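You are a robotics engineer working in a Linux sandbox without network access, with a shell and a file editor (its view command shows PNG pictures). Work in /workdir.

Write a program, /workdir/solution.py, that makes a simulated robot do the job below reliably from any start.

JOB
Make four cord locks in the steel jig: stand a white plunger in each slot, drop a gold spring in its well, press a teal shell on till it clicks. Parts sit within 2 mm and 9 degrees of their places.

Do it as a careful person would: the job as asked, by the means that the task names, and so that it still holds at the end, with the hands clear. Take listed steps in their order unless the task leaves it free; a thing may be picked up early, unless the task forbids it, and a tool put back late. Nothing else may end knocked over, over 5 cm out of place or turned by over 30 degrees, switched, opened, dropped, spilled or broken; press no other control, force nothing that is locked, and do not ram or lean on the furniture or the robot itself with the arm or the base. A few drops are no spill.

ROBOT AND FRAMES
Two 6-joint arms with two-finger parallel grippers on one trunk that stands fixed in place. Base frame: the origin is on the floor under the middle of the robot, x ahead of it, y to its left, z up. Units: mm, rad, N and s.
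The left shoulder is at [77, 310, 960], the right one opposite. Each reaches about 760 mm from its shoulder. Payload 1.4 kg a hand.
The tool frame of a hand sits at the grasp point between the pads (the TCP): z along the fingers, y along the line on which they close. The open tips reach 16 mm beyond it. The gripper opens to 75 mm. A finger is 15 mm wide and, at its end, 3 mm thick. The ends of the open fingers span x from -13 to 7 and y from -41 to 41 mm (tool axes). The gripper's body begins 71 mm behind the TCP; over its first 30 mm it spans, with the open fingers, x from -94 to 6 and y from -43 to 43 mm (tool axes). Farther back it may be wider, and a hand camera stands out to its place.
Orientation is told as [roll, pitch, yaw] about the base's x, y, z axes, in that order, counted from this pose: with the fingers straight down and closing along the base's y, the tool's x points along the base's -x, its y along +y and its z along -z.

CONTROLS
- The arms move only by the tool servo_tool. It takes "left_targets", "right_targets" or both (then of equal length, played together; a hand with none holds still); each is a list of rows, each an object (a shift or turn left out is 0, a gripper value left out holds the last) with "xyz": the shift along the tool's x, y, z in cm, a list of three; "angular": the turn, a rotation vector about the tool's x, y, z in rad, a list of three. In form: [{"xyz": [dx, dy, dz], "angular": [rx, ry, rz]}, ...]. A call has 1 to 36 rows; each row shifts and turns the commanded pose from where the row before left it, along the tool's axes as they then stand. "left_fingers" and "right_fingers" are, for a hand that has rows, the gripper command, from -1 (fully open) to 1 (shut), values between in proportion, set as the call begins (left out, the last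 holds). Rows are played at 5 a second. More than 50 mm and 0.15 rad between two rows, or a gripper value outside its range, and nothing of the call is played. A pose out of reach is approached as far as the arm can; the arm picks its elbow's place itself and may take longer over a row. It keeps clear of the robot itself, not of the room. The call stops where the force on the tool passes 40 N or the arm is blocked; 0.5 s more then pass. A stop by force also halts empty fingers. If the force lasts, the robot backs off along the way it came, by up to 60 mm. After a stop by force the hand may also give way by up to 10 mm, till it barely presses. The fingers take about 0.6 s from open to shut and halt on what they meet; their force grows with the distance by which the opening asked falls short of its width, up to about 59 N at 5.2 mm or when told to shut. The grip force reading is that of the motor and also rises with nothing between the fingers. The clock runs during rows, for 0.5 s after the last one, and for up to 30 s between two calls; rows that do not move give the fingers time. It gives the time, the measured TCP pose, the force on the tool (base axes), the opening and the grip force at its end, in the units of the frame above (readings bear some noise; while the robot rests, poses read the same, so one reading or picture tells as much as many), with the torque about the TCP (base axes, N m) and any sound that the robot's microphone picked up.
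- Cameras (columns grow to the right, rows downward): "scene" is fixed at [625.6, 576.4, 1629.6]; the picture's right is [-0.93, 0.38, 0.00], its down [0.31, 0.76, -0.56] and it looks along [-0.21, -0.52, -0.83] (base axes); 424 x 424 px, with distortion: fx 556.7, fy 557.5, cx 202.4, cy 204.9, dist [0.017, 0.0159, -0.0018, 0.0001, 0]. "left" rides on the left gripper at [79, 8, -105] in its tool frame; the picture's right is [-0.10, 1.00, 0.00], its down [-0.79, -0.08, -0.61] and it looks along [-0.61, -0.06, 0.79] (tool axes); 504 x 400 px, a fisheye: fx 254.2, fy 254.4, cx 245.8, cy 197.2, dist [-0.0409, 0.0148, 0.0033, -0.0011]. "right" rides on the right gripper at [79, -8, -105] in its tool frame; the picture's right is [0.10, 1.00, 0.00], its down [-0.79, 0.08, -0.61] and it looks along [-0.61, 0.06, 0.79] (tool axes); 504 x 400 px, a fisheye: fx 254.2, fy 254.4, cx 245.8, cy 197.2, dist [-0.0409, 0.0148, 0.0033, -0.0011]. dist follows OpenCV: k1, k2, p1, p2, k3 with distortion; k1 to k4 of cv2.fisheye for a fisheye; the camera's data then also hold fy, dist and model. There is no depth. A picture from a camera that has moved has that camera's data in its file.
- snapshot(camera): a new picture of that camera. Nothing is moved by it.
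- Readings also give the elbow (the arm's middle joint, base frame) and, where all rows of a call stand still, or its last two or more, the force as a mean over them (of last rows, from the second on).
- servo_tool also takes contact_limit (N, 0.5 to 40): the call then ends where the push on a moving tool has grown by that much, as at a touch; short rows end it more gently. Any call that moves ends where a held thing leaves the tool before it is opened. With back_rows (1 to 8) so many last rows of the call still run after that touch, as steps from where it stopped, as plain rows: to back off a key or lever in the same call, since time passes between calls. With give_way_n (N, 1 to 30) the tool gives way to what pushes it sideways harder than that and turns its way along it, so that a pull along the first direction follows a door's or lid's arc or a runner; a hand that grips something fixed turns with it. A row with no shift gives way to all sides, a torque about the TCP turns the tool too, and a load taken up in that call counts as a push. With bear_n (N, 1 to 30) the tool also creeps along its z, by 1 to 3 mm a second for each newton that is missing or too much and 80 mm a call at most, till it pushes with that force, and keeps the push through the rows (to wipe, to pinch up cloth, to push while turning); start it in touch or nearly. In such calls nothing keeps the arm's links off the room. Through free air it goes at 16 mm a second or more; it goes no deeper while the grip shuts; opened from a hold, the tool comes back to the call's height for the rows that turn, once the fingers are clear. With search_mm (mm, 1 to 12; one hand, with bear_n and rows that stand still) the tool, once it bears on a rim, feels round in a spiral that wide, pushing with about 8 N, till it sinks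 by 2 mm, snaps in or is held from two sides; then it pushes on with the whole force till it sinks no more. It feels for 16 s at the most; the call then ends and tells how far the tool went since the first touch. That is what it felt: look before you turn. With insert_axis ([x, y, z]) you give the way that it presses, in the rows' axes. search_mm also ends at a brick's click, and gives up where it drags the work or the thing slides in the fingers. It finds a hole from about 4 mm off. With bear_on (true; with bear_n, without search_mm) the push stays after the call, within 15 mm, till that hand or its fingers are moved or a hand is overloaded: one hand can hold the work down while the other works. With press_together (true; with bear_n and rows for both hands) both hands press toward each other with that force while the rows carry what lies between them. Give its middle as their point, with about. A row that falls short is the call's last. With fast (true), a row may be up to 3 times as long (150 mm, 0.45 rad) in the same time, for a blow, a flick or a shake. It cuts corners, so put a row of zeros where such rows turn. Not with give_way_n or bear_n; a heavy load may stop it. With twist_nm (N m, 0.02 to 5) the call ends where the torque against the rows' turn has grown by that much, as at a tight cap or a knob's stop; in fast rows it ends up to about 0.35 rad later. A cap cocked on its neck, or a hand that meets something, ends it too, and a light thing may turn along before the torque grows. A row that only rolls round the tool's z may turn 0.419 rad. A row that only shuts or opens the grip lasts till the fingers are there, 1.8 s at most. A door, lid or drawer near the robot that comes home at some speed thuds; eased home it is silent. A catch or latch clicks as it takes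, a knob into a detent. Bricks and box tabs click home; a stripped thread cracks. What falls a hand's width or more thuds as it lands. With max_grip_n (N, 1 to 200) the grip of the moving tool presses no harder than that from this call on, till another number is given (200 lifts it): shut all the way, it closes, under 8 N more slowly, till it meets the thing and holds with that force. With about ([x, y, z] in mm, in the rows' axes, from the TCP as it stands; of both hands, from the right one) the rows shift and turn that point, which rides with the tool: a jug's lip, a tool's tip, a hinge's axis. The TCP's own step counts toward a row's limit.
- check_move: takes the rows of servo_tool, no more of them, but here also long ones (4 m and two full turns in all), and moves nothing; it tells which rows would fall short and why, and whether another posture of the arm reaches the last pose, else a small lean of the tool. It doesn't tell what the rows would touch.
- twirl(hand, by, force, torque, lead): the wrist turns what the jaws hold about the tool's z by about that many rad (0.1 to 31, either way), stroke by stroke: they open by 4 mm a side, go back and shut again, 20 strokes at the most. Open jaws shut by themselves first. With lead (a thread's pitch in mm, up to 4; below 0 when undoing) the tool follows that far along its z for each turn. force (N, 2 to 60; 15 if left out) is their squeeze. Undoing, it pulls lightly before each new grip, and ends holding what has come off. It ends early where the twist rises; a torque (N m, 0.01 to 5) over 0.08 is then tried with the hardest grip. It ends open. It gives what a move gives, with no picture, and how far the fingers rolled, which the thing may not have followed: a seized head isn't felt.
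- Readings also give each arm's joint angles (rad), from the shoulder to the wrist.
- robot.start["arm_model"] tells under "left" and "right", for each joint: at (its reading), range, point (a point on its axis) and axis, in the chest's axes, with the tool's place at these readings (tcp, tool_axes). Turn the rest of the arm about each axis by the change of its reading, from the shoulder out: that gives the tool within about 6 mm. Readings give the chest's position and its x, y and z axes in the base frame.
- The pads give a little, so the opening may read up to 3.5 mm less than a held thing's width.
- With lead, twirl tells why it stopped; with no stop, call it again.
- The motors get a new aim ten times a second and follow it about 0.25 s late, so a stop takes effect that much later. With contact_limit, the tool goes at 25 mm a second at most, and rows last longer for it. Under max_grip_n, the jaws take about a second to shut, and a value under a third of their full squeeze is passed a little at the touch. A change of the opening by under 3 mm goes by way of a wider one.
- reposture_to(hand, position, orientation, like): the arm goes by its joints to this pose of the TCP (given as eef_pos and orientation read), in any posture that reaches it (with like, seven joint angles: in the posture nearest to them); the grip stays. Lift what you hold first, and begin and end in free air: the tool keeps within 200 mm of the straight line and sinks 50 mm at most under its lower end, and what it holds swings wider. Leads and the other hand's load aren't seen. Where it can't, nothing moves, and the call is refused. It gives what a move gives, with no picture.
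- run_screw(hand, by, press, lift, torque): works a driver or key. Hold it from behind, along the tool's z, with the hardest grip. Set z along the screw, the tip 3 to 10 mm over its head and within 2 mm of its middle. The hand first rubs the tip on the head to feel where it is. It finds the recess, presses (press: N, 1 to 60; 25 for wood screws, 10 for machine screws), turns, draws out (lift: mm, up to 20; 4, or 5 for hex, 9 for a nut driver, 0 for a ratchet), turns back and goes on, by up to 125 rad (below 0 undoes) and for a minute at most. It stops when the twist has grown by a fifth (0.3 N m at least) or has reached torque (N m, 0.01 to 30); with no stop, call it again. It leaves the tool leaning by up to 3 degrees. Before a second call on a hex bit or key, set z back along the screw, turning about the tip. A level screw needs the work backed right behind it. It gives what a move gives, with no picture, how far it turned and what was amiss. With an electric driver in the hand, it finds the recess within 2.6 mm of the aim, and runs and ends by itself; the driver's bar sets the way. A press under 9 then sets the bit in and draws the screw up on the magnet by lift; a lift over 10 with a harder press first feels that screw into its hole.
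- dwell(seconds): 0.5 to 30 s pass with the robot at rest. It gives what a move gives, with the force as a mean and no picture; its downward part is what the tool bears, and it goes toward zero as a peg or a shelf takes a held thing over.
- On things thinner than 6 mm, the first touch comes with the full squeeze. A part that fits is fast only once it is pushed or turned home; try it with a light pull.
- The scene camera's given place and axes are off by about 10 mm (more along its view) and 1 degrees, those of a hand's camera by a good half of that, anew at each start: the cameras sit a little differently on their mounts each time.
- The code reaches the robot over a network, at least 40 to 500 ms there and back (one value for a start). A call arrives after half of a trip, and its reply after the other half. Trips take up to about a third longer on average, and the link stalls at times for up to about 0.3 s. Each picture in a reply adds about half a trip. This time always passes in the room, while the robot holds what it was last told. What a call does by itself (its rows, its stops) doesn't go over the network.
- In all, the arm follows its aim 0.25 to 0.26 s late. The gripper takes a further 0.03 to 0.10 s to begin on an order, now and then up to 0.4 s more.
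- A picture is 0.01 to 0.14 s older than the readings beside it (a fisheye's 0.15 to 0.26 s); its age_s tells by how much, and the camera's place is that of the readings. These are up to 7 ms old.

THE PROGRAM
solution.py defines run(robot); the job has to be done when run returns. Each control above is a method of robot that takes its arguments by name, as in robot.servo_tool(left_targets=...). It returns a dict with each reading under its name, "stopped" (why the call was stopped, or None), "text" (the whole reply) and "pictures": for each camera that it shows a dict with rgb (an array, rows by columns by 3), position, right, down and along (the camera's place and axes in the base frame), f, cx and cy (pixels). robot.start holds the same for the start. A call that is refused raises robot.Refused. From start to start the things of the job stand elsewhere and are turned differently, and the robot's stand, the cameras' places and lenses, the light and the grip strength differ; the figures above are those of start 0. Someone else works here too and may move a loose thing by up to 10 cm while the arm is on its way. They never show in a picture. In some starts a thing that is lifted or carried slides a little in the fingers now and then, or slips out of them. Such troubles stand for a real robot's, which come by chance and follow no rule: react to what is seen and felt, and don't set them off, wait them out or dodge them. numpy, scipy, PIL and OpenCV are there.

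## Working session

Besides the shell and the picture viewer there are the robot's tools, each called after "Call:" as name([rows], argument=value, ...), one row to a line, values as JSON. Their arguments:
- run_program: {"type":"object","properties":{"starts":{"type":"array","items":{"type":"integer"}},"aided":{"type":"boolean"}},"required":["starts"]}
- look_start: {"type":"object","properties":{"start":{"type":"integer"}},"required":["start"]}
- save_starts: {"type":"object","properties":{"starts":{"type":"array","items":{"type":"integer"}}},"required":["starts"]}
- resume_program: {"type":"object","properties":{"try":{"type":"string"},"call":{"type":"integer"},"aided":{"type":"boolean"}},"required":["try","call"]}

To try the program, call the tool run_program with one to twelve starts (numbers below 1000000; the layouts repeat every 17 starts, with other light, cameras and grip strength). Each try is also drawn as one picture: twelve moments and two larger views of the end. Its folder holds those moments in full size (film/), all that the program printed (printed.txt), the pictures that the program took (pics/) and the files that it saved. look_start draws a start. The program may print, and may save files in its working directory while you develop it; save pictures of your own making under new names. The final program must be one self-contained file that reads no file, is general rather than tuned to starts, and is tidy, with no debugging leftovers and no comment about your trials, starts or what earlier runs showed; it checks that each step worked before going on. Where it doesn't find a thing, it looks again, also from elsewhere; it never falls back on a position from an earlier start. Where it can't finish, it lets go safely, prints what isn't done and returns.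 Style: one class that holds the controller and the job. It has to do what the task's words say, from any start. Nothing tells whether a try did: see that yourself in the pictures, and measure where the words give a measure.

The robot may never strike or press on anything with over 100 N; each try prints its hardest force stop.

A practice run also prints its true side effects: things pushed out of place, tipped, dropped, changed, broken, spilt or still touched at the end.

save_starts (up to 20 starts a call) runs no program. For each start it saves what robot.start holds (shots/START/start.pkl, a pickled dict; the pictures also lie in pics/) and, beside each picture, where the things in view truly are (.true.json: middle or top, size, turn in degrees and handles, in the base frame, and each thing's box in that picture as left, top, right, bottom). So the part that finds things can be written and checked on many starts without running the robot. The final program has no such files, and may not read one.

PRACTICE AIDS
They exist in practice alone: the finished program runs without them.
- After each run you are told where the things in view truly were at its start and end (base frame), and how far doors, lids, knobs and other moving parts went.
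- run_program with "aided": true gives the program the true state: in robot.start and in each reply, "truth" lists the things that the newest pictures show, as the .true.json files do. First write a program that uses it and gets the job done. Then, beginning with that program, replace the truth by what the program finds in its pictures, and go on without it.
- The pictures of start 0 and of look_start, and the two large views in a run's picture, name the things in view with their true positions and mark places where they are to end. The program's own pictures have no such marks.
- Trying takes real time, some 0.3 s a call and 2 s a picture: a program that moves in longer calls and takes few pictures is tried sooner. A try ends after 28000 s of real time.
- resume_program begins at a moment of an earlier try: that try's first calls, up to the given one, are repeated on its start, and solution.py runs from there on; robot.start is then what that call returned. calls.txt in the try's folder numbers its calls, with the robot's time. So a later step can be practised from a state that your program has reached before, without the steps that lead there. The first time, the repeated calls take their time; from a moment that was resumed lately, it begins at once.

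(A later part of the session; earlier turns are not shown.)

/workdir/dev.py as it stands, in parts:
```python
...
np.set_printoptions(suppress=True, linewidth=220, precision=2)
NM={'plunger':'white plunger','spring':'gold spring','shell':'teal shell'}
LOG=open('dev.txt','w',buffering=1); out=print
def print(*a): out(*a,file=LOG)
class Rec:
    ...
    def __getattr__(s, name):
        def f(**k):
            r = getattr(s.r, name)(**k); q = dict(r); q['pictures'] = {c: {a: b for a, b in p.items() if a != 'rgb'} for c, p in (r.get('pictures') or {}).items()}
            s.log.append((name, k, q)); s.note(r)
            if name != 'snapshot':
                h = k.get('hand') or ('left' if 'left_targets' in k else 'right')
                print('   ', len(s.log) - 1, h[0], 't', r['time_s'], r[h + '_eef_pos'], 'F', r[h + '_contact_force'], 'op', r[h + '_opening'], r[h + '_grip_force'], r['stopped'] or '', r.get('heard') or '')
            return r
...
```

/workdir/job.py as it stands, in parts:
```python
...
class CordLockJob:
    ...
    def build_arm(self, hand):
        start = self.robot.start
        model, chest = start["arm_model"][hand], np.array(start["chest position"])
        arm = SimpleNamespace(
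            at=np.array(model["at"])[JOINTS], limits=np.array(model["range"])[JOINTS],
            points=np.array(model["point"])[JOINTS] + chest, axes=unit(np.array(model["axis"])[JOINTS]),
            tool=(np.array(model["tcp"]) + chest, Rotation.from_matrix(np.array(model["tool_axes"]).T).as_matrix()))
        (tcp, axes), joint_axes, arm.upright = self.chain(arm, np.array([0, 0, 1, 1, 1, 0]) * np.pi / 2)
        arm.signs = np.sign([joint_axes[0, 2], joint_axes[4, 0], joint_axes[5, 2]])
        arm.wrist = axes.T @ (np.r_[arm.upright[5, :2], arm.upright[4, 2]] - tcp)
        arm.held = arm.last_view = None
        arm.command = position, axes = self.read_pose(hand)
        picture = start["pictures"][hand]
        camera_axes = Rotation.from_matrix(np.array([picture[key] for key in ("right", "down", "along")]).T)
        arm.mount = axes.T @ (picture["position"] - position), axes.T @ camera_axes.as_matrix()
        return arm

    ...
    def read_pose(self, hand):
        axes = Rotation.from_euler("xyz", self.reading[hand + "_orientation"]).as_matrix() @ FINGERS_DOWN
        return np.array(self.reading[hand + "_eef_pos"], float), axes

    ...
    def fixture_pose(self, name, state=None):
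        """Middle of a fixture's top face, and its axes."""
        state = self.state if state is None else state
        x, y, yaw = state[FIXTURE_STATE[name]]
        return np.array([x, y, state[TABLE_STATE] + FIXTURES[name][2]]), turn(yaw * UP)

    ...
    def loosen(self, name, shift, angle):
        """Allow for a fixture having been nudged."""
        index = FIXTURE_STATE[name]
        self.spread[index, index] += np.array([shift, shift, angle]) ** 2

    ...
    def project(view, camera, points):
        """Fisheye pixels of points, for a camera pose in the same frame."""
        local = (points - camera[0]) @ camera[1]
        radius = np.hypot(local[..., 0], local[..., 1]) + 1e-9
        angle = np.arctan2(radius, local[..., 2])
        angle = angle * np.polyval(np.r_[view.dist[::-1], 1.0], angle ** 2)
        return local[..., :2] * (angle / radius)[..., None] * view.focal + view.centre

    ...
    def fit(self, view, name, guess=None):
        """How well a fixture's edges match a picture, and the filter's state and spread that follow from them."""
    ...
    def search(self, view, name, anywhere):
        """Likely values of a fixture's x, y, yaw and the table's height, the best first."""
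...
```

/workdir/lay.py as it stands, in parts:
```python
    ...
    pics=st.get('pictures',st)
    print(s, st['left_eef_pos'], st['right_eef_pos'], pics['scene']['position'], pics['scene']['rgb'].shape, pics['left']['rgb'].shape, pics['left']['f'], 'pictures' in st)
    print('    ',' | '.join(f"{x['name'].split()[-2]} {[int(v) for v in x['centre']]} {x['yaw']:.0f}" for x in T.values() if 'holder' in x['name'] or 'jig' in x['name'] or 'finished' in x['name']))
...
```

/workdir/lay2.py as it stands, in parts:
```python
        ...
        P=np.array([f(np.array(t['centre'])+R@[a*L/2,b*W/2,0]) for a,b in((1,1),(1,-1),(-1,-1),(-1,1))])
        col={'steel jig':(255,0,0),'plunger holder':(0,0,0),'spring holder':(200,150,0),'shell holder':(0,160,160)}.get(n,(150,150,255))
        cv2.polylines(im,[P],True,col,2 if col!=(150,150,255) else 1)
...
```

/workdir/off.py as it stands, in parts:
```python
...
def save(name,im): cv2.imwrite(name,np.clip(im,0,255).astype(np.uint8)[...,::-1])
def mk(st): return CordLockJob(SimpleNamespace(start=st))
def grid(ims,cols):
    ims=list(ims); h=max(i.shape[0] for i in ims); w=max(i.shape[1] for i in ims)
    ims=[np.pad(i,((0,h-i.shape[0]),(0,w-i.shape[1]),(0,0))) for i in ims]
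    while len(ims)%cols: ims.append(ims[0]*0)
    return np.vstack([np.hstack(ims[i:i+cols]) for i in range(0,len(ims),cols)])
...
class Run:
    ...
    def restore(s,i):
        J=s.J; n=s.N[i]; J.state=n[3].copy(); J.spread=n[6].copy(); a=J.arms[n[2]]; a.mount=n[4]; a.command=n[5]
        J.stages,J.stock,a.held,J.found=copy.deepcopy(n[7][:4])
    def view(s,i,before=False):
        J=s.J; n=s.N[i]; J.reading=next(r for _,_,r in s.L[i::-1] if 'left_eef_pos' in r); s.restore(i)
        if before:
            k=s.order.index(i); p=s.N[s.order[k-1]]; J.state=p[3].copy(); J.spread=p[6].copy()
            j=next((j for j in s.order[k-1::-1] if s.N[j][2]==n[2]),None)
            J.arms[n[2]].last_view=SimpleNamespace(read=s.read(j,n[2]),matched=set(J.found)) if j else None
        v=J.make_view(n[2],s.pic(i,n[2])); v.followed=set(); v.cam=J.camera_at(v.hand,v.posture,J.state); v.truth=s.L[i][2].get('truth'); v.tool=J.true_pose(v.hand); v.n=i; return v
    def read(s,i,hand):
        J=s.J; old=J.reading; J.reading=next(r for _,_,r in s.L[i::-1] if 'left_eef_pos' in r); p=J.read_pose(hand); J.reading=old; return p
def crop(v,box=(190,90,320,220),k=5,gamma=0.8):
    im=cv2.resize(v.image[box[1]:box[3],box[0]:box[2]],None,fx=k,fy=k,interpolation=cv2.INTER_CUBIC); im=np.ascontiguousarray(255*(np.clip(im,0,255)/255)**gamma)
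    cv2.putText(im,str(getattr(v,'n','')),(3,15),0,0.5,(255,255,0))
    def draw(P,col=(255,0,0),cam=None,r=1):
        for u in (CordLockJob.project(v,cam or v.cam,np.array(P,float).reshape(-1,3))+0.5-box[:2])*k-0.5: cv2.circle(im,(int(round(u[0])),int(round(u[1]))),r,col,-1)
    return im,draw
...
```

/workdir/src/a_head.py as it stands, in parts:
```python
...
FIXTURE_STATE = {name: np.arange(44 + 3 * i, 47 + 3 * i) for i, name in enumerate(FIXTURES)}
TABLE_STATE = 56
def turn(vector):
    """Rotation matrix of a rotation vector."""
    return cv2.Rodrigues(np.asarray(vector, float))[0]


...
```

View /workdir/pics/m.png

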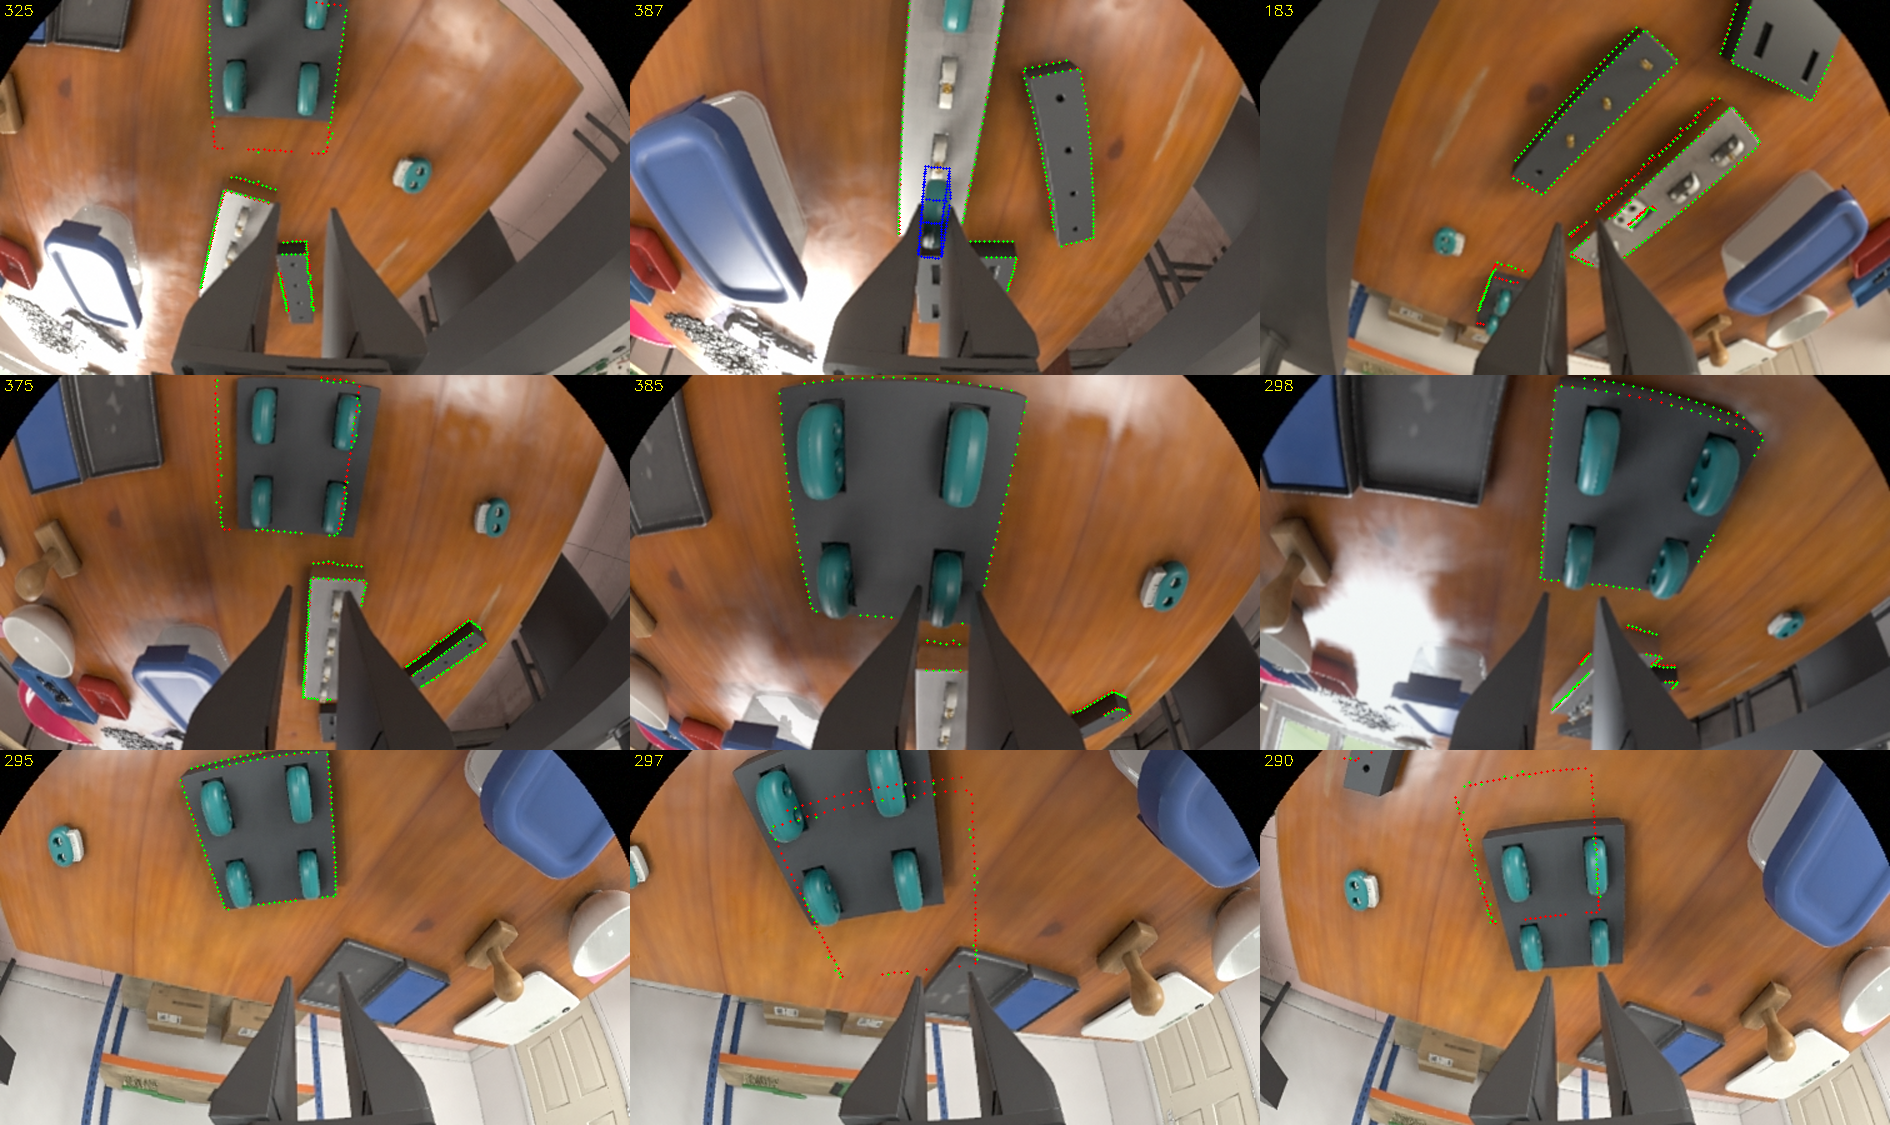

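```bash
cd /workdir; python3 - <<'E'
from off import *
R=Run('010_start32')
for i in list(range(286,322)):
    n,k,x=R.L[i]
    if 'left_eef_pos' in x and 'left_targets' in k: print(i,x['time_s'],len(k['left_targets']),x['left_eef_pos'],x['left_joint angles'],x['left_contact_force'],x['left_ft_torque'])
print(R.L[0][2]['arm_model']['left']['range'])
R=Run('010_start25')
for i in (384,386): print(R.L[i][2]['text'].split('right_eef')[1][:500].replace('\n','; ')); print([(t['centre'],t['yaw'],t['tilt']) for t in R.L[i][2]['truth'] if t['name'] in('teal shell','shell holder')])
E
ls runs/010_start32/film
```

```text
287 361.3 2 [307.0, 413.2, 840.7] [-0.407, 0.112, 0.0, 2.276, 0.536, 1.539, -0.265] [0.2, -0.1, -1.5] [0.02, -0.06, 0.0]
288 362.5 2 [307.7, 413.1, 870.8] [-0.405, 0.052, 0.0, 2.204, 0.665, 1.539, -0.265] [0.5, 0.4, -2.2] [0.0, -0.01, 0.0]
289 366.7 17 [520.3, 10.3, 874.3] [0.565, 1.145, 0.0, 0.478, 1.208, 1.471, -0.438] [-4.2, 3.0, -0.8] [-0.03, -0.03, 0.05]
291 368.9 5 [521.0, 9.5, 875.9] [0.565, 1.145, 0.0, 0.471, 1.21, 1.471, -0.438] [-4.2, 1.9, -0.7] [-0.03, -0.03, 0.03]
294 373.0 2 [536.1, -0.4, 874.4] [0.555, 1.157, 0.0, 0.468, 1.134, 1.433, -0.438] [3.5, -2.8, -0.4] [0.05, -0.01, -0.02]
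296 374.9 4 [536.6, 1.1, 810.1] [0.553, 1.127, 0.0, 0.782, 0.852, 1.433, -0.438] [6.2, -3.3, -0.9] [-0.01, 0.03, 0.0]
299 377.5 3 [537.2, 1.0, 810.6] [0.552, 1.126, 0.0, 0.782, 0.848, 1.433, -0.438] [-2.5, 1.3, -0.6] [0.02, 0.03, 0.01]
300 378.7 2 [538.1, -0.5, 836.8] [0.553, 1.11, 0.0, 0.712, 0.925, 1.433, -0.438] [-2.5, 0.8, -0.3] [-0.03, -0.04, -0.01]
301 379.8 2 [541.2, -2.1, 881.1] [0.553, 1.147, 0.0, 0.468, 1.115, 1.433, -0.44] [-4.6, 3.7, 0.9] [-0.02, -0.05, 0.03]
302 381.6 2 [538.8, -0.2, 873.8] [0.552, 1.173, 0.0, 0.438, 1.141, 1.429, -0.44] [-20.1, 11.6, -7.0] [0.01, -0.04, -0.02]
304 384.3 5 [530.2, 4.3, 861.8] [0.553, 1.168, 0.0, 0.49, 1.143, 1.429, -0.44] [4.4, -4.7, -0.3] [0.01, 0.02, -0.03]
306 386.4 4 [529.6, 5.6, 801.3] [0.552, 1.131, 0.0, 0.805, 0.857, 1.429, -0.438] [6.2, -3.4, -1.3] [0.03, -0.01, 0.03]
309 389.0 3 [530.8, 4.5, 802.7] [0.552, 1.131, 0.0, 0.798, 0.859, 1.431, -0.438] [2.2, -1.3, 0.8] [0.0, -0.01, 0.02]
310 390.1 2 [530.8, 4.6, 825.9] [0.552, 1.119, 0.0, 0.728, 0.941, 1.431, -0.438] [-2.8, 1.7, 0.4] [-0.01, -0.04, 0.0]
311 391.4 2 [527.9, 6.2, 867.8] [0.552, 1.187, 0.0, 0.426, 1.201, 1.431, -0.44] [-3.2, 0.5, 0.6] [-0.05, 0.01, -0.01]
312 393.2 2 [533.2, 3.0, 865.7] [0.552, 1.182, 0.0, 0.447, 1.159, 1.431, -0.44] [-2.7, 1.8, -0.9] [0.0, -0.04, -0.01]
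314 395.3 4 [529.6, 4.4, 796.1] [0.553, 1.169, 0.0, 0.745, 0.895, 1.431, -0.438] [5.8, -3.8, -1.0] [0.03, 0.05, 0.01]
317 397.9 3 [532.0, 3.9, 798.0] [0.552, 1.164, 0.0, 0.749, 0.885, 1.431, -0.438] [1.4, -0.4, -0.8] [0.0, 0.01, 0.04]
318 399.1 2 [534.2, 1.9, 827.1] [0.553, 1.147, 0.0, 0.672, 0.965, 1.431, -0.438] [-4.4, 2.6, -0.5] [-0.04, -0.01, 0.01]
319 400.2 2 [529.0, 4.7, 869.3] [0.553, 1.147, 0.0, 0.499, 1.147, 1.431, -0.44] [-5.6, 3.4, 0.1] [-0.04, -0.04, 0.02]
320 402.0 2 [514.4, 12.8, 844.2] [0.555, 1.208, 0.0, 0.466, 1.218, 1.431, -0.438] [-3.3, 2.2, -2.8] [-0.01, 0.08, 0.0]
321 403.6 3 [514.7, 13.1, 844.7] [0.553, 1.187, 0.0, 0.51, 1.19, 1.429, -0.44] [5.6, -3.2, 0.8] [0.02, 0.07, 0.0]
[[-2.58309, 3.01942], [-1.53589, 2.05949], [0.0, 0.0], [0.03491, 3.05433], [-1.53589, 1.53589], [0.03491, 3.10669], [-2.05949, 2.05949]]
_pos: [472.7, -217.4, 778.8]; right_orientation: [0.023, -0.213, 1.508]; right_contact_force: [-1.3, -0.4, 0.5]; right_ft_torque: [-0.01, 0.03, 0.04]; right_opening: 22.2; right_grip_force: 0.1; right_joint angles: [0.213, 0.773, 0.0, 1.553, 0.778, 1.361, -1.293]; right_elbow: [261.6, -255.3, 1146.9]; right joints allow a turn about the tool's z of: [3.491, -0.698]; chest position: [0.0, 0.0, 960.1]; chest axes: [[1.0, 0.0, 0.0], [0.0, 1.0, 0.0], [0.0, 0.0, 1.0]]
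[([475.0, -217.0, 763.0], -93.0, 0), ([472.0, -277.0, 763.0], -93.0, 0), ([523.0, -219.0, 763.0], -93.0, 0), ([520.0, -279.0, 763.0], -93.0, 0), ([497.0, -248.0, 749.0], -93.0, 0)]
_pos: [474.5, -216.9, 780.0]; right_orientation: [0.012, -0.213, 1.506]; right_contact_force: [2.2, 1.1, 1.9]; right_mean force: [-1.3, -0.41, 2.83]; right_ft_torque: [-0.01, -0.02, 0.0]; right_opening: 9.9; right_grip_force: 52.8; right_joint angles: [0.215, 0.77, 0.0, 1.555, 0.77, 1.363, -1.288]; right_elbow: [258.8, -257.3, 1148.8]; right joints allow a turn about the tool's z of: [3.491, -0.698]; chest position: [0.0, 0.0, 960.1]; chest axes: [[1.0, 0.0, 0.0], [0.0, 1.0, 0.0], [0.0, 0.0, 1.0]]; stops so
[([475.0, -217.0, 763.0], -92.0, 2), ([472.0, -277.0, 763.0], -93.0, 0), ([523.0, -219.0, 763.0], -93.0, 0), ([520.0, -279.0, 763.0], -93.0, 0), ([498.0, -248.0, 749.0], -93.0, 0)]
00_0s.png
01_27s.png
02_50s.png
03_67s.png
04_90s.png
05_114s.png
06_144s.png
07_181s.png
08_224s.png
09_263s.png
10_327s.png
11_406s.png
```

View /workdir/runs/010_start32/film.png

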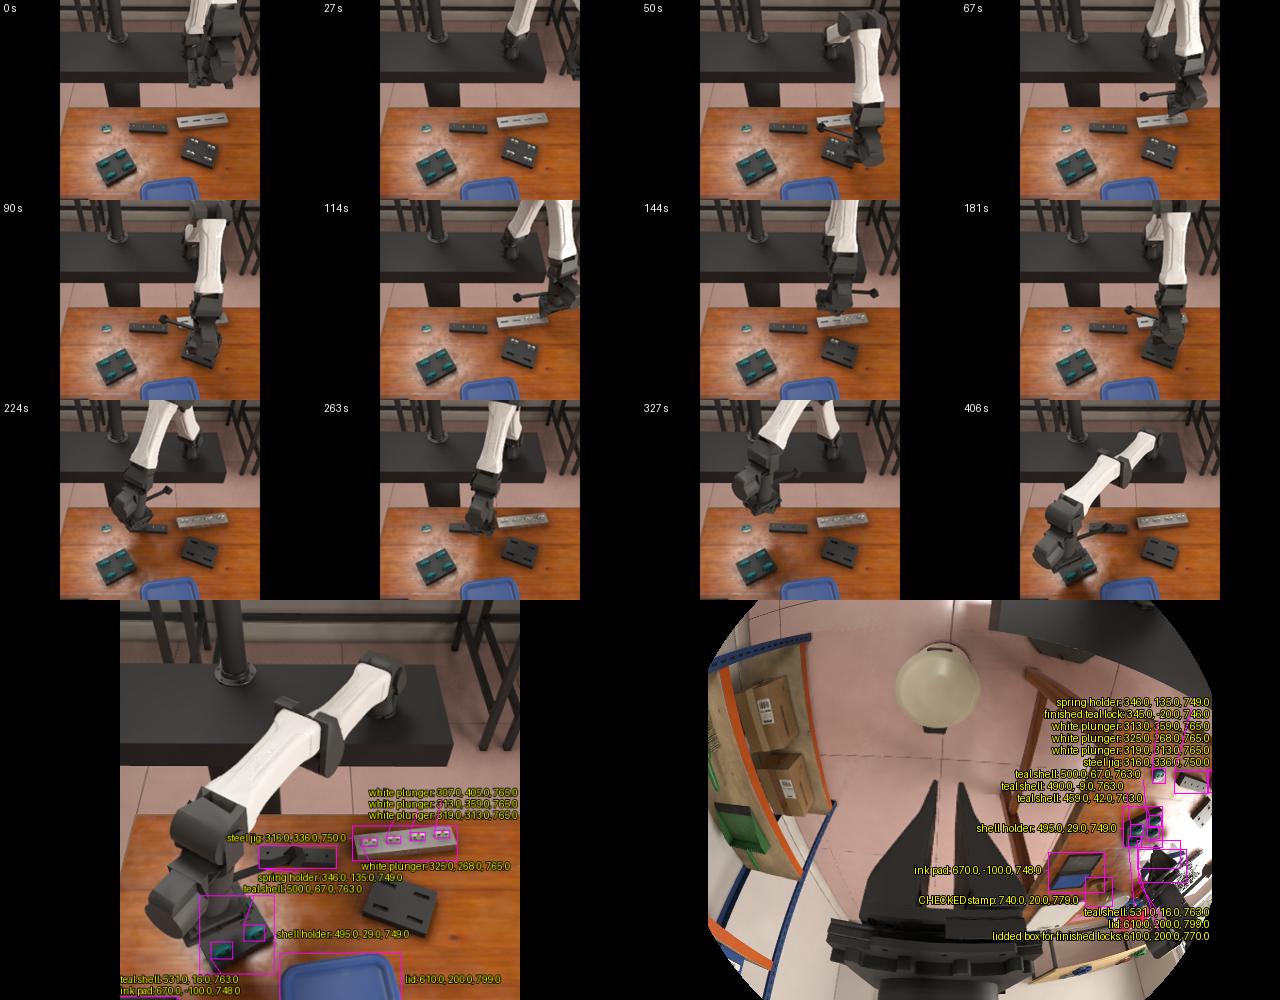

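```bash
cd /workdir; cat > solution.py <<'E'
import pickle, numpy as np
def run(robot):
    L=pickle.load(open('/workdir/runs/010_start32/log.pkl','rb')); out=[]
    def rec(r): print(r['time_s'],r['left_eef_pos'],r['left_joint angles'],r['left_contact_force'],r['stopped'])
    rec(robot.servo_tool(**L[296][1]))
    for k in range(8):
        robot.snapshot(camera='left')
        rec(robot.servo_tool(left_targets=[{'xyz':[0,0,0]}]))
    for k in range(4):
        rec(robot.dwell(seconds=2.0)); robot.snapshot(camera='left')
E
python3 -c "
import pickle; L=pickle.load(open('runs/010_start32/log.pkl','rb')); print(L[296][1]); print(L[294][1]); print(L[320][1])"; sed -n 293,298p runs/010_start32/calls.txt
```

```text
{'left_targets': [{'xyz': [0.5840939394280548, -0.02823857578667923, 1.3254472504928774], 'angular': [-0.00018594568458677837, 0.000459770472015659, -0.0002108276565578347]}, {'xyz': [0.8752356658396045, -0.04254297286798723, 1.9885655978940626], 'angular': [-0.00027891852688017405, 0.0006896557080235386, -0.00031624148483670164]}, {'xyz': [1.1651700454807155, -0.05709484272825308, 2.6522091147496254], 'angular': [-0.0003718913691735447, 0.0009195409440313195, -0.0004216553131156799]}, {'xyz': [0.0, 0.0, 0.0]}]}
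{'left_targets': [{'xyz': [-1.7661944506572649, 0.9346976356231644, 0.34861071985085956], 'angular': [-0.0014658680155940431, -0.09120389086242162, -0.004921342555194192]}, {'xyz': [0.0, 0.0, 0.0]}], 'left_fingers': 0.41333333333333333}
{'left_targets': [{'xyz': [-0.7390257193097216, 0.39824845292563105, 0.22259289557217277], 'angular': [-0.011283840511257534, -0.03387807003182217, 0.0033005789534236722]}, {'xyz': [0.0, 0.0, 0.0]}], 'left_fingers': 0.41333333333333333}
293 369.7 s snapshot
294 373.0 s servo_tool
295 373.2 s snapshot
296 374.9 s servo_tool
297 375.1 s snapshot
298 375.7 s snapshot
```

Call:
resume_program(try="010_start32", call=295)

```text
start 32: the program ran to its end; ended at 398 s after 25 calls; force stops 0; side effects: none; picture: runs/011_start32/film.png
truly, at the start (base frame, mm): steel jig middle [316.0, 336.0, 750.0], turned 97.0 degrees; white plunger middle [432.0, 352.0, 762.0], turned -112.0 degrees; white plunger middle [409.0, 296.0, 762.0], turned -112.0 degrees; white plunger middle [476.0, 333.0, 762.0], turned -112.0 degrees; white plunger middle [453.0, 278.0, 762.0], turned -112.0 degrees; teal shell middle [459.0, 42.0, 763.0], turned -59.0 degrees; teal shell middle [490.0, -9.0, 763.0], turned -59.0 degrees; teal shell middle [500.0, 67.0, 763.0], turned -59.0 degrees; teal shell middle [531.0, 16.0, 763.0], turned -59.0 degrees; plunger holder middle [442.0, 315.0, 749.0], turned -112.0 degrees; spring holder middle [347.0, 135.0, 749.0], turned -94.0 degrees; lid middle [610.0, 200.0, 799.0], turned 98.0 degrees; lidded box for finished locks middle [610.0, 200.0, 770.0], turned 98.0 degrees; finished teal lock middle [345.0, -20.0, 746.0], turned -78.0 degrees; shell holder middle [495.0, 29.0, 749.0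], turned -59.0 degrees
truly, at the end (base frame, mm): steel jig middle [316.0, 336.0, 750.0], turned 97.0 degrees; white plunger middle [319.0, 313.0, 765.0], turned 97.0 degrees; white plunger middle [325.0, 268.0, 765.0], turned 97.0 degrees; white plunger middle [313.0, 359.0, 765.0], turned -83.0 degrees; white plunger middle [307.0, 405.0, 765.0], turned -83.0 degrees; teal shell middle [459.0, 42.0, 763.0], turned -59.0 degrees; teal shell middle [490.0, -9.0, 763.0], turned -59.0 degrees; teal shell middle [500.0, 67.0, 763.0], turned -59.0 degrees; teal shell middle [531.0, 16.0, 763.0], turned -59.0 degrees; shell holder middle [495.0, 29.0, 749.0], turned -59.0 degrees; ink pad middle [670.0, -100.0, 748.0], turned 90.0 degrees; lid middle [610.0, 200.0, 799.0], turned 98.0 degrees; finished teal lock middle [345.0, -20.0, 746.0], turned -78.0 degrees; lidded box for finished locks middle [610.0, 200.0, 770.0], turned 98.0 degrees; CHECKED stamp middle [740.0, 20.0, 779.0], turned 100.0 degrees; spring holder middle [346.0, 135.0, 749.0], turned -93.0 degrees
374.9 [537.9, 0.8, 810.6] [0.552, 1.129, 0.0, 0.775, 0.853, 1.433, -0.438] [6.0, -4.1, -1.1] None
376.2 [536.4, 1.4, 809.1] [0.552, 1.129, 0.0, 0.78, 0.852, 1.433, -0.438] [6.3, -3.2, -1.0] None
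377.4 [536.4, 1.5, 809.1] [0.552, 1.129, 0.0, 0.78, 0.852, 1.433, -0.438] [5.4, -2.2, -0.4] None
378.7 [536.4, 1.5, 809.2] [0.552, 1.129, 0.0, 0.78, 0.852, 1.433, -0.438] [4.4, -2.3, -0.1] None
380.0 [536.4, 1.5, 809.3] [0.552, 1.129, 0.0, 0.78, 0.852, 1.433, -0.438] [5.7, -3.5, 0.0] None
381.3 [536.4, 1.5, 809.3] [0.552, 1.129, 0.0, 0.78, 0.852, 1.433, -0.438] [4.6, -2.9, -0.7] None
382.6 [536.4, 1.5, 809.4] [0.552, 1.127, 0.0, 0.78, 0.852, 1.433, -0.438] [4.4, -1.8, -0.6] None
383.9 [536.4, 1.5, 809.5] [0.552, 1.127, 0.0, 0.782, 0.852, 1.433, -0.438] [3.8, -2.3, -0.4] None
385.1 [536.4, 1.5, 809.6] [0.552, 1.127, 0.0, 0.782, 0.852, 1.433, -0.438] [2.5, -1.9, -0.8] None
387.9 [536.6, 1.7, 809.8] [0.552, 1.127, 0.0, 0.782, 0.852, 1.433, -0.438] [3.5, -2.0, -0.7] None
390.9 [536.6, 1.7, 810.0] [0.552, 1.127, 0.0, 0.782, 0.852, 1.433, -0.44] [2.2, -1.8, 0.1] None
394.0 [536.7, 1.7, 810.2] [0.552, 1.126, 0.0, 0.782, 0.852, 1.433, -0.44] [2.0, -1.4, -0.1] None
397.1 [536.7, 1.7, 810.3] [0.552, 1.126, 0.0, 0.782, 0.852, 1.433, -0.44] [2.0, -0.9, -0.9] None
```

```bash
cd /workdir; cat > t16.py <<'E'
from off import *
R=Run('010_start32'); J=R.J
def free(v,name):
    s0,P0=J.state.copy(),J.spread.copy(); best=None
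    for g in J.search(v,name,True):
        J.state,J.spread=s0.copy(),P0.copy(); idx=FIXTURE_STATE[name]; g=g.copy(); g[2]+=np.pi*np.round((s0[idx[2]]-g[2])/np.pi)
        J.spread[idx]=J.spread[:,idx]=0; J.state[idx]=g[:3]; J.state[TABLE_STATE]=g[3]; J.loosen(name,40,0.3); J.spread[TABLE_STATE]=J.spread[:,TABLE_STATE]=0; J.spread[TABLE_STATE,TABLE_STATE]=900
        f=J.fit(v,name)
        if f[1] and (best is None or f[0]>best[0]): best=f
    J.state,J.spread=s0,P0
    if best is None: return None
    s=best[1][0]; return round(best[0],2), -(J.fixture_pose(name,s)[0]-J.fixture_pose(name,s0)[0])
for i in (290,292,295,297,298,303,305,307,308,313,315,316):
    v=R.view(i); R.restore(295); print(i,free(v,'shell'))
v=R.view(297); R.restore(295)
for f in sorted(glob.glob('runs/011_start32/pics/*left.png')):
    v.image=np.float32(cv2.imread(f)[...,::-1]); print(f[-12:],free(v,'shell'))
E
python3 t16.py
```

```text
290 (np.float64(0.66), array([-14.45,   5.16, -21.62]))
292 (np.float64(0.98), array([ 0.52,  0.36, -2.28]))
295 (np.float64(0.99), array([ 0.04, -0.69, -1.56]))
297 (np.float64(0.91), array([ 31.87, -20.65,  17.82]))
298 (np.float64(0.74), array([-112.59,   56.32,  -11.49]))
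303 (np.float64(0.7), array([-14.33,   4.28, -13.53]))
305 (np.float64(0.99), array([ 0.28, -0.8 , -2.85]))
307 (np.float64(0.66), array([ 24.28, -14.48,  12.65]))
308 (np.float64(0.83), array([11.74, -7.83,  2.72]))
313 (np.float64(0.98), array([-2.23,  1.29, -3.1 ]))
315 (np.float64(0.76), array([ 38.37, -24.05,  21.28]))
316 (np.float64(0.69), array([-296.16,   57.74,   10.53]))
336_left.png (np.float64(0.53), array([-239.19, -111.06,   -6.25]))
338_left.png (np.float64(0.76), array([ 31.12, -19.71,  16.62]))
340_left.png (np.float64(0.98), array([ 7.1 , -4.84, -1.51]))
342_left.png (np.float64(0.98), array([ 7.16, -4.79, -1.44]))
344_left.png (np.float64(0.99), array([ 7.18, -4.74, -1.32]))
346_left.png (np.float64(0.99), array([ 7.23, -4.68, -1.18]))
348_left.png (np.float64(0.99), array([ 7.25, -4.68, -1.15]))
350_left.png (np.float64(0.98), array([ 7.28, -4.66, -1.1 ]))
352_left.png (np.float64(0.98), array([ 7.31, -4.63, -0.97]))
356_left.png (np.float64(0.99), array([ 7.45, -4.6 , -0.77]))
358_left.png (np.float64(0.96), array([ 7.55, -4.63, -0.61]))
360_left.png (np.float64(0.99), array([ 7.61, -4.59, -0.4 ]))
362_left.png (np.float64(0.99), array([ 7.7 , -4.56, -0.21]))
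```

```bash
cd /workdir; cat > t17.py <<'E'
from off import *
rows=[]
for d in sorted(glob.glob('runs/009_*')+glob.glob('runs/010_*')):
    L=pickle.load(open(d+'/log.pkl','rb')); J=mk(L[0][2]); prev=L[0][2]; a=J.arms['left']; fo=a.upright[3]-a.upright[2]; off=np.arctan2(fo[2],fo[0])
    for i,(n,k,r) in enumerate(L[1:],1):
        if n!='servo_tool': continue
        h='left' if 'left_targets' in k else 'right'; J.reading=prev; p0,A=J.read_pose(h); J.reading=r; p1=J.read_pose(h)[0]; c=np.zeros(3)
        for x in k[h+'_targets']: c+=A@np.array(x['xyz'])*10; A=A@turn(x.get('angular',[0,0,0]))
        b=min(prev[h+'_joint angles'][3],r[h+'_joint angles'][3])-off
        if abs(r[h+'_contact_force'][2])<3 and abs(prev[h+'_contact_force'][2])<3 and not r['stopped']: rows.append((b,np.linalg.norm(c),np.linalg.norm((p1-p0-c)[:2]),r[h+'_joint angles'][3]-off))
        prev=r
rows=np.array(rows); print('off',off)
for lo,hi in ((0,.25),(.25,.35),(.35,.45),(.45,.55),(.55,.65),(.65,.8),(.8,1),(1,1.3),(1.3,3)):
    s=f'{lo}-{hi}'
    for a,b in ((0.1,3),(3,20),(20,999)):
        m=(rows[:,0]>=lo)&(rows[:,0]<hi)&(rows[:,1]>a)&(rows[:,1]<=b)
        s+=f'  | n {m.sum():4d} '+(str(np.round(np.percentile(rows[m,2],[50,90,100]),1)) if m.any() else '')
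    print(s)
E
python3 t17.py; cat t14.py
```

```text
off 0.2402564063950531
0-0.25  | n    0   | n    3 [2.5 3.  3.1]  | n   79 [1.6 3.5 5.1]
0.25-0.35  | n    8 [2.  2.6 3.1]  | n   10 [2.4 3.1 3.8]  | n  132 [1.4 3.2 4.7]
0.35-0.45  | n  138 [1.2 2.6 3.7]  | n   60 [1.2 3.4 4.2]  | n   86 [1.3 3.2 4.9]
0.45-0.55  | n  225 [1.1 2.8 3.9]  | n   84 [0.9 2.  4.4]  | n   78 [1.1 2.9 5.2]
0.55-0.65  | n  179 [0.9 2.4 4.1]  | n   63 [0.8 1.7 2.6]  | n   63 [1.  2.  3.1]
0.65-0.8  | n  274 [0.8 1.9 3.5]  | n   72 [0.7 1.7 4.5]  | n  136 [1.2 2.3 4.8]
0.8-1  | n  260 [0.6 1.5 2.8]  | n  114 [0.7 1.4 3.8]  | n  149 [1.  2.1 4.4]
1-1.3  | n  208 [0.6 1.2 2.4]  | n  180 [0.7 1.2 2.8]  | n  323 [1.1 2.5 4.9]
1.3-3  | n  440 [0.6 1.2 2.7]  | n  471 [0.7 1.6 3.6]  | n  795 [1.3 3.  7. ]
from reach import *
for s in range(17):
    J,T=layout(s); o=''; t0=time.time()
    for name in PARTS:
        slots=[0,1,2,3]; o+=' | '
        while slots:
            try: g,p,sl=J.plan(name,slots)
            except Setback as e: o+=' X'*len(slots); break
            o+=f" {g.hand[0]}{'E' if g.endwise else ''}{np.degrees(g.tilt):.0f}"; slots.remove(sl); J.stock[name].remove(p)
    print(s,o,round(time.time()-t0))
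```

```bash
cd /workdir; cat > o2.py <<'E'
from off import *
# crops round a world point: run:x,y,z:i,i,i ...
ims=[]; half=int(sys.argv[1]); k=float(sys.argv[2]); cols=int(sys.argv[3])
for a in sys.argv[4:]:
    r,p,I=a.split(':'); R=Run(r.replace('/','_start')); p=np.array(p.split(','),float)
    for i in map(int,I.split(',')):
        v=R.view(i); u=np.clip(np.round(R.J.project(v,v.cam,p)).astype(int),half,[504-half,400-half]); ims.append(crop(v,(u[0]-half,u[1]-half,u[0]+half,u[1]+half),k,0.9)[0])
save('pics/m.png',grid(ims,cols))
E
for a in "20 107 115" "24 141 149" "26 345 351"; do set -- $a; sed -n "$2,$3p" runs/010_start$1/dev.txt | grep look | cut -c1-80; done
```

```text
  look 104 l None jig:0.98/1.7 plu:0.94/1.0 0.1s 
  look 106 l None jig:0.94/0.9 plu:0.98/0.8 spr:0.93/0.4 0.2s 
  look 108 l None plu:0.94/0.9 jig:0.92/0.9 0.2s 
  look 137 l None jig:0.95/3.0 spr:0.98/0.8 0.1s 
  look 139 l None jig:0.78/1.9 spr!:0.00/0.7 0.3s 
  look 141 l None jig:0.94/1.5 spr:0.91/1.0 plu:0.98/1.2 0.1s 
  look 334 r None she:0.93/2.0 0.1s 
  look 336 r None she:0.96/1.7 0.1s 
  look 338 r None she:0.86/1.5 jig!:0.63/0.8 spr:0.92/1.0 0.2s 
```

```bash
cd /workdir; python3 o2.py 50 4 3 010/20:365,110,766:104,106,108 010/24:350,17,764:137,139,141 010/26:371,-210,763:334,336,338; cp pics/m.png pics/m1.png; python3 -c "
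import cv2,numpy as np
a=cv2.imread('runs/010_start32/film/04_90s.png'); b=cv2.imread('runs/010_start32/film/08_224s.png'); c=cv2.imread('runs/010_start32/film/05_114s.png'); print(a.shape); cv2.imwrite('pics/m2.png',np.hstack([a,b,c]))"
```

```text
(400, 640, 3)
```

View /workdir/pics/m1.png

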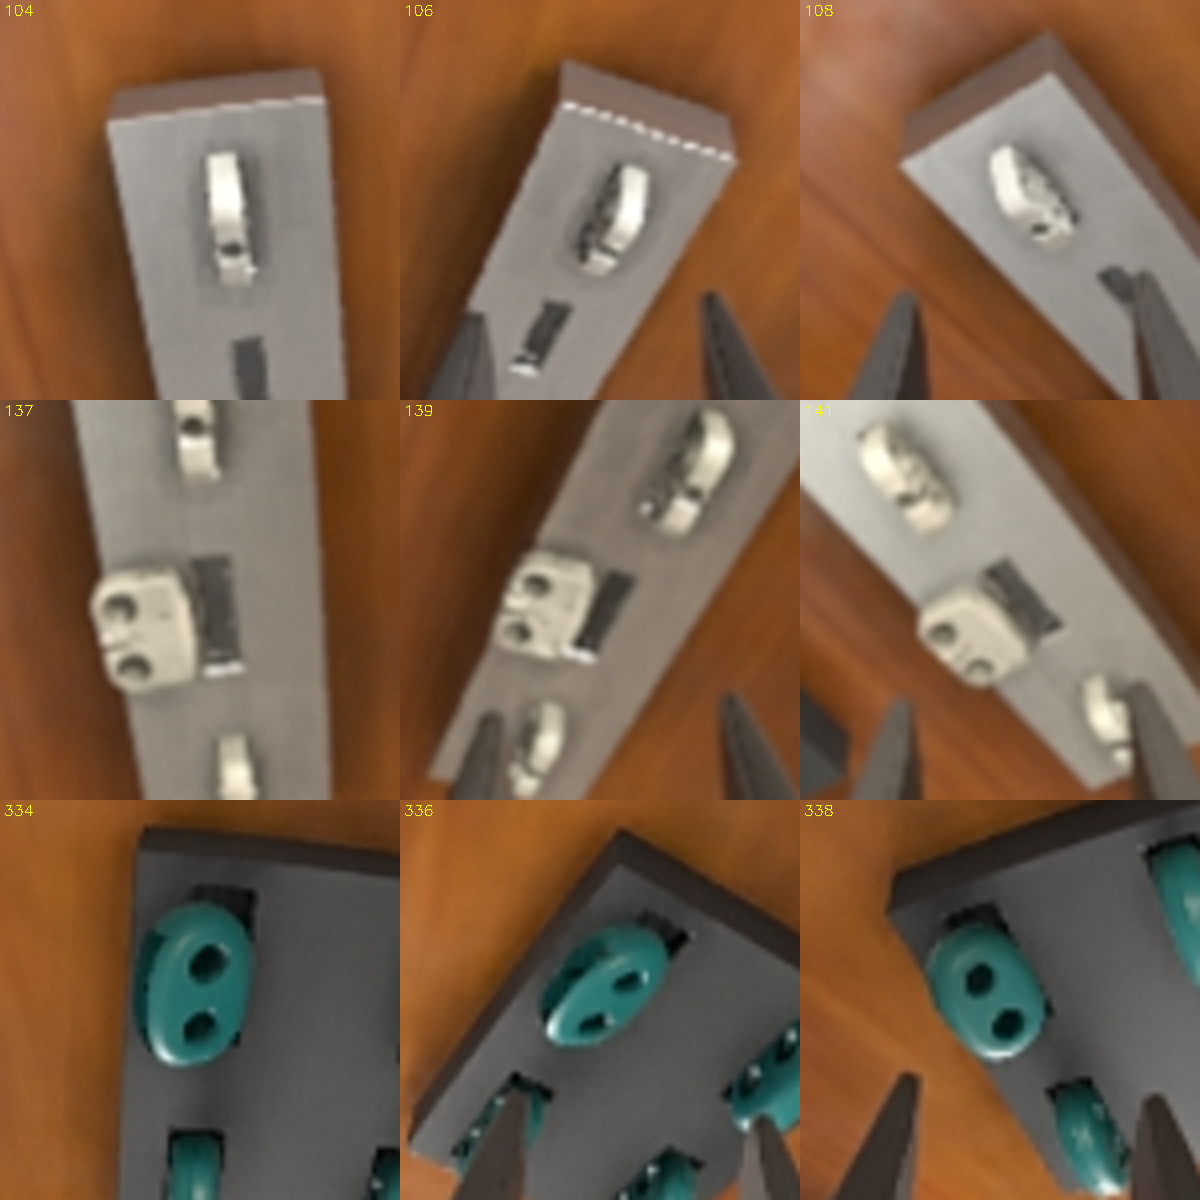

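View /workdir/pics/m2.png

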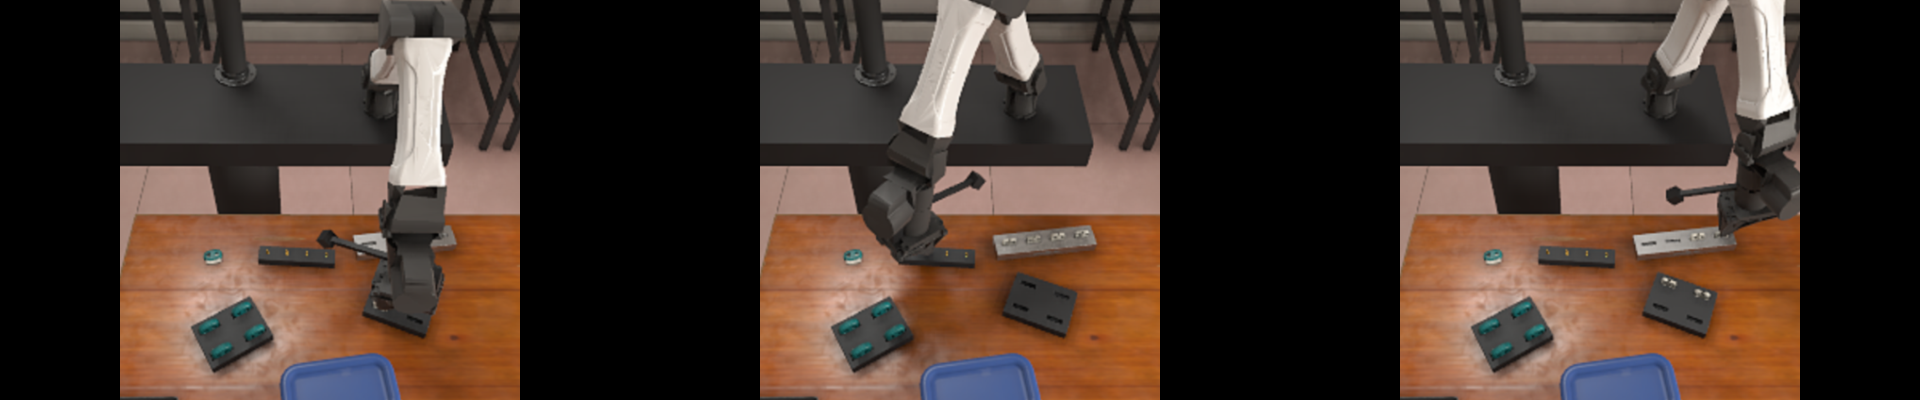

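```bash
cd /workdir; cat > errs.py <<'E'
import re,sys,glob,numpy as np
np.set_printoptions(suppress=True,precision=1,linewidth=200)
ALL={}
for f in sorted(sum([glob.glob(f'runs/{p}_*/dev.txt') or glob.glob(f'runs/{p}_*/printed.txt') for p in sys.argv[1:]],[])):
    for seg in open(f).read().split('PLAN')[1:]:
        E=[(int(m[1]),m[2],m[4],np.array(m[3].split(),float),np.array(m[5].split(),float),float(m[6])) for m in re.finditer(r'look (\d+) \w (\w+) .*foot \[(.*?)\] ERR (\w+) \[(.*?)\] true \[.*\] \S+ (\S+)',seg)]
        if len(E)<3: continue
        name=E[0][2]; start={'plunger':0,'spring':13.5,'shell':18.4}[name]; air=[e for e in E if e[1]!='jig' or e[3][2]>start+0.5]
        pre=[e for e in air if e[1]=='jig' and e[3][2]<start+6]
        if pre: ALL.setdefault(name,[]).append(pre[0][4])
        if any(np.abs(e[4]).max()>2.6 or e[5]>3 for e in air): print(f.split('/')[1],name,seg.split('namespace')[1][:42],' '.join(f'{e[0]}:{e[4]}t{e[5]:.0f}' for e in air[:4]))
for n,v in ALL.items(): print(n,len(v),'median',np.median(v,0),'sd',1.48*np.median(np.abs(v-np.median(v,0)),0))
E
python3 errs.py 009 010
```

```text
009_start14 plunger (hand='right', endwise=True, tilt=0.53, co 85:[-0.1 -0.2 -0.2]t4 89:[-0.9 -0.5  0.1]t4 91:[-0.1 -0.7  0.2]t4 97:[-0.8 -1.   0.5]t4
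009_start16 plunger (hand='left', endwise=False, tilt=0.26, co 121:[-0.1  0.8 -0.3]t0 125:[-0.3  1.5 -2.9]t1 127:[ 0.4  1.7 -1.7]t1 136:[ 0.2  0.1 -2.3]t1
009_start16 spring (hand='right', endwise=False, tilt=0.26, c 225:[0.  0.1 0.8]t1 229:[ 0.8 -0.4  0.2]t1 231:[ 0.5 -0.1  0.4]t1 240:[-2.   0.8 -2.9]t1
010_start19 spring (hand='left', endwise=False, tilt=0.17, co 180:[-1.1 -0.1  0.3]t1 184:[-3.1  0.6 -2.3]t1 186:[-0.6  0.1  0.5]t0 191:[-2.2  0.2 -1.7]t0
010_start20 spring (hand='right', endwise=False, tilt=0.17, c 151:[-0.2 -1.4 -2.9]t0 155:[ 0.8 -1.3 -4.2]t0 157:[ 0.3 -0.9 -3.9]t0 166:[ 0.3 -1.2 -4.2]t0
010_start24 shell (hand='left', endwise=False, tilt=0.26, co 415:[-1.2 -0.2 -1.2]t2 419:[-2.8  0.8 -1.8]t1 421:[-2.1 -0.3 -1.7]t2 425:[-1.6 -0.  -2. ]t2
010_start25 plunger (hand='left', endwise=False, tilt=0.35, co 32:[-0.4  1.2  0.1]t1 36:[-1.1 -0.2 -4.4]t0 38:[ 0.1  0.7 -4.6]t1 39:[ 0.2  1.7 -2.6]t1
010_start33 plunger (hand='right', endwise=False, tilt=0.35, c 68:[ 0.1  0.3 -0.4]t4 72:[ 0.1 -1.  -1.1]t3 74:[ 0.9 -0.5 -1.9]t3 83:[ 0.5 -0.3 -1.9]t4
010_start33 plunger (hand='left', endwise=False, tilt=0.26, co 124:[-0.3  1.  -0.5]t0 128:[ 0.8  1.4 -2.1]t1 130:[-1.6 -0.9 -4. ]t1 131:[ 0.4  0.8 -0.6]t1
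010_start33 plunger (hand='left', endwise=False, tilt=0.17, co 168:[-0.2  0.8  0.3]t1 172:[ 0.4  1.  -0.6]t0 174:[2.2 4.5 2.5]t1 177:[-0.2  0.6  0. ]t1
plunger 72 median [ 0.1  0.1 -0.5] sd [0.5 0.6 0.9]
spring 54 median [ 0.1 -0.3 -0.3] sd [0.6 0.5 0.6]
shell 36 median [-0.2 -0.2  0.3] sd [0.9 0.6 0.6]
```

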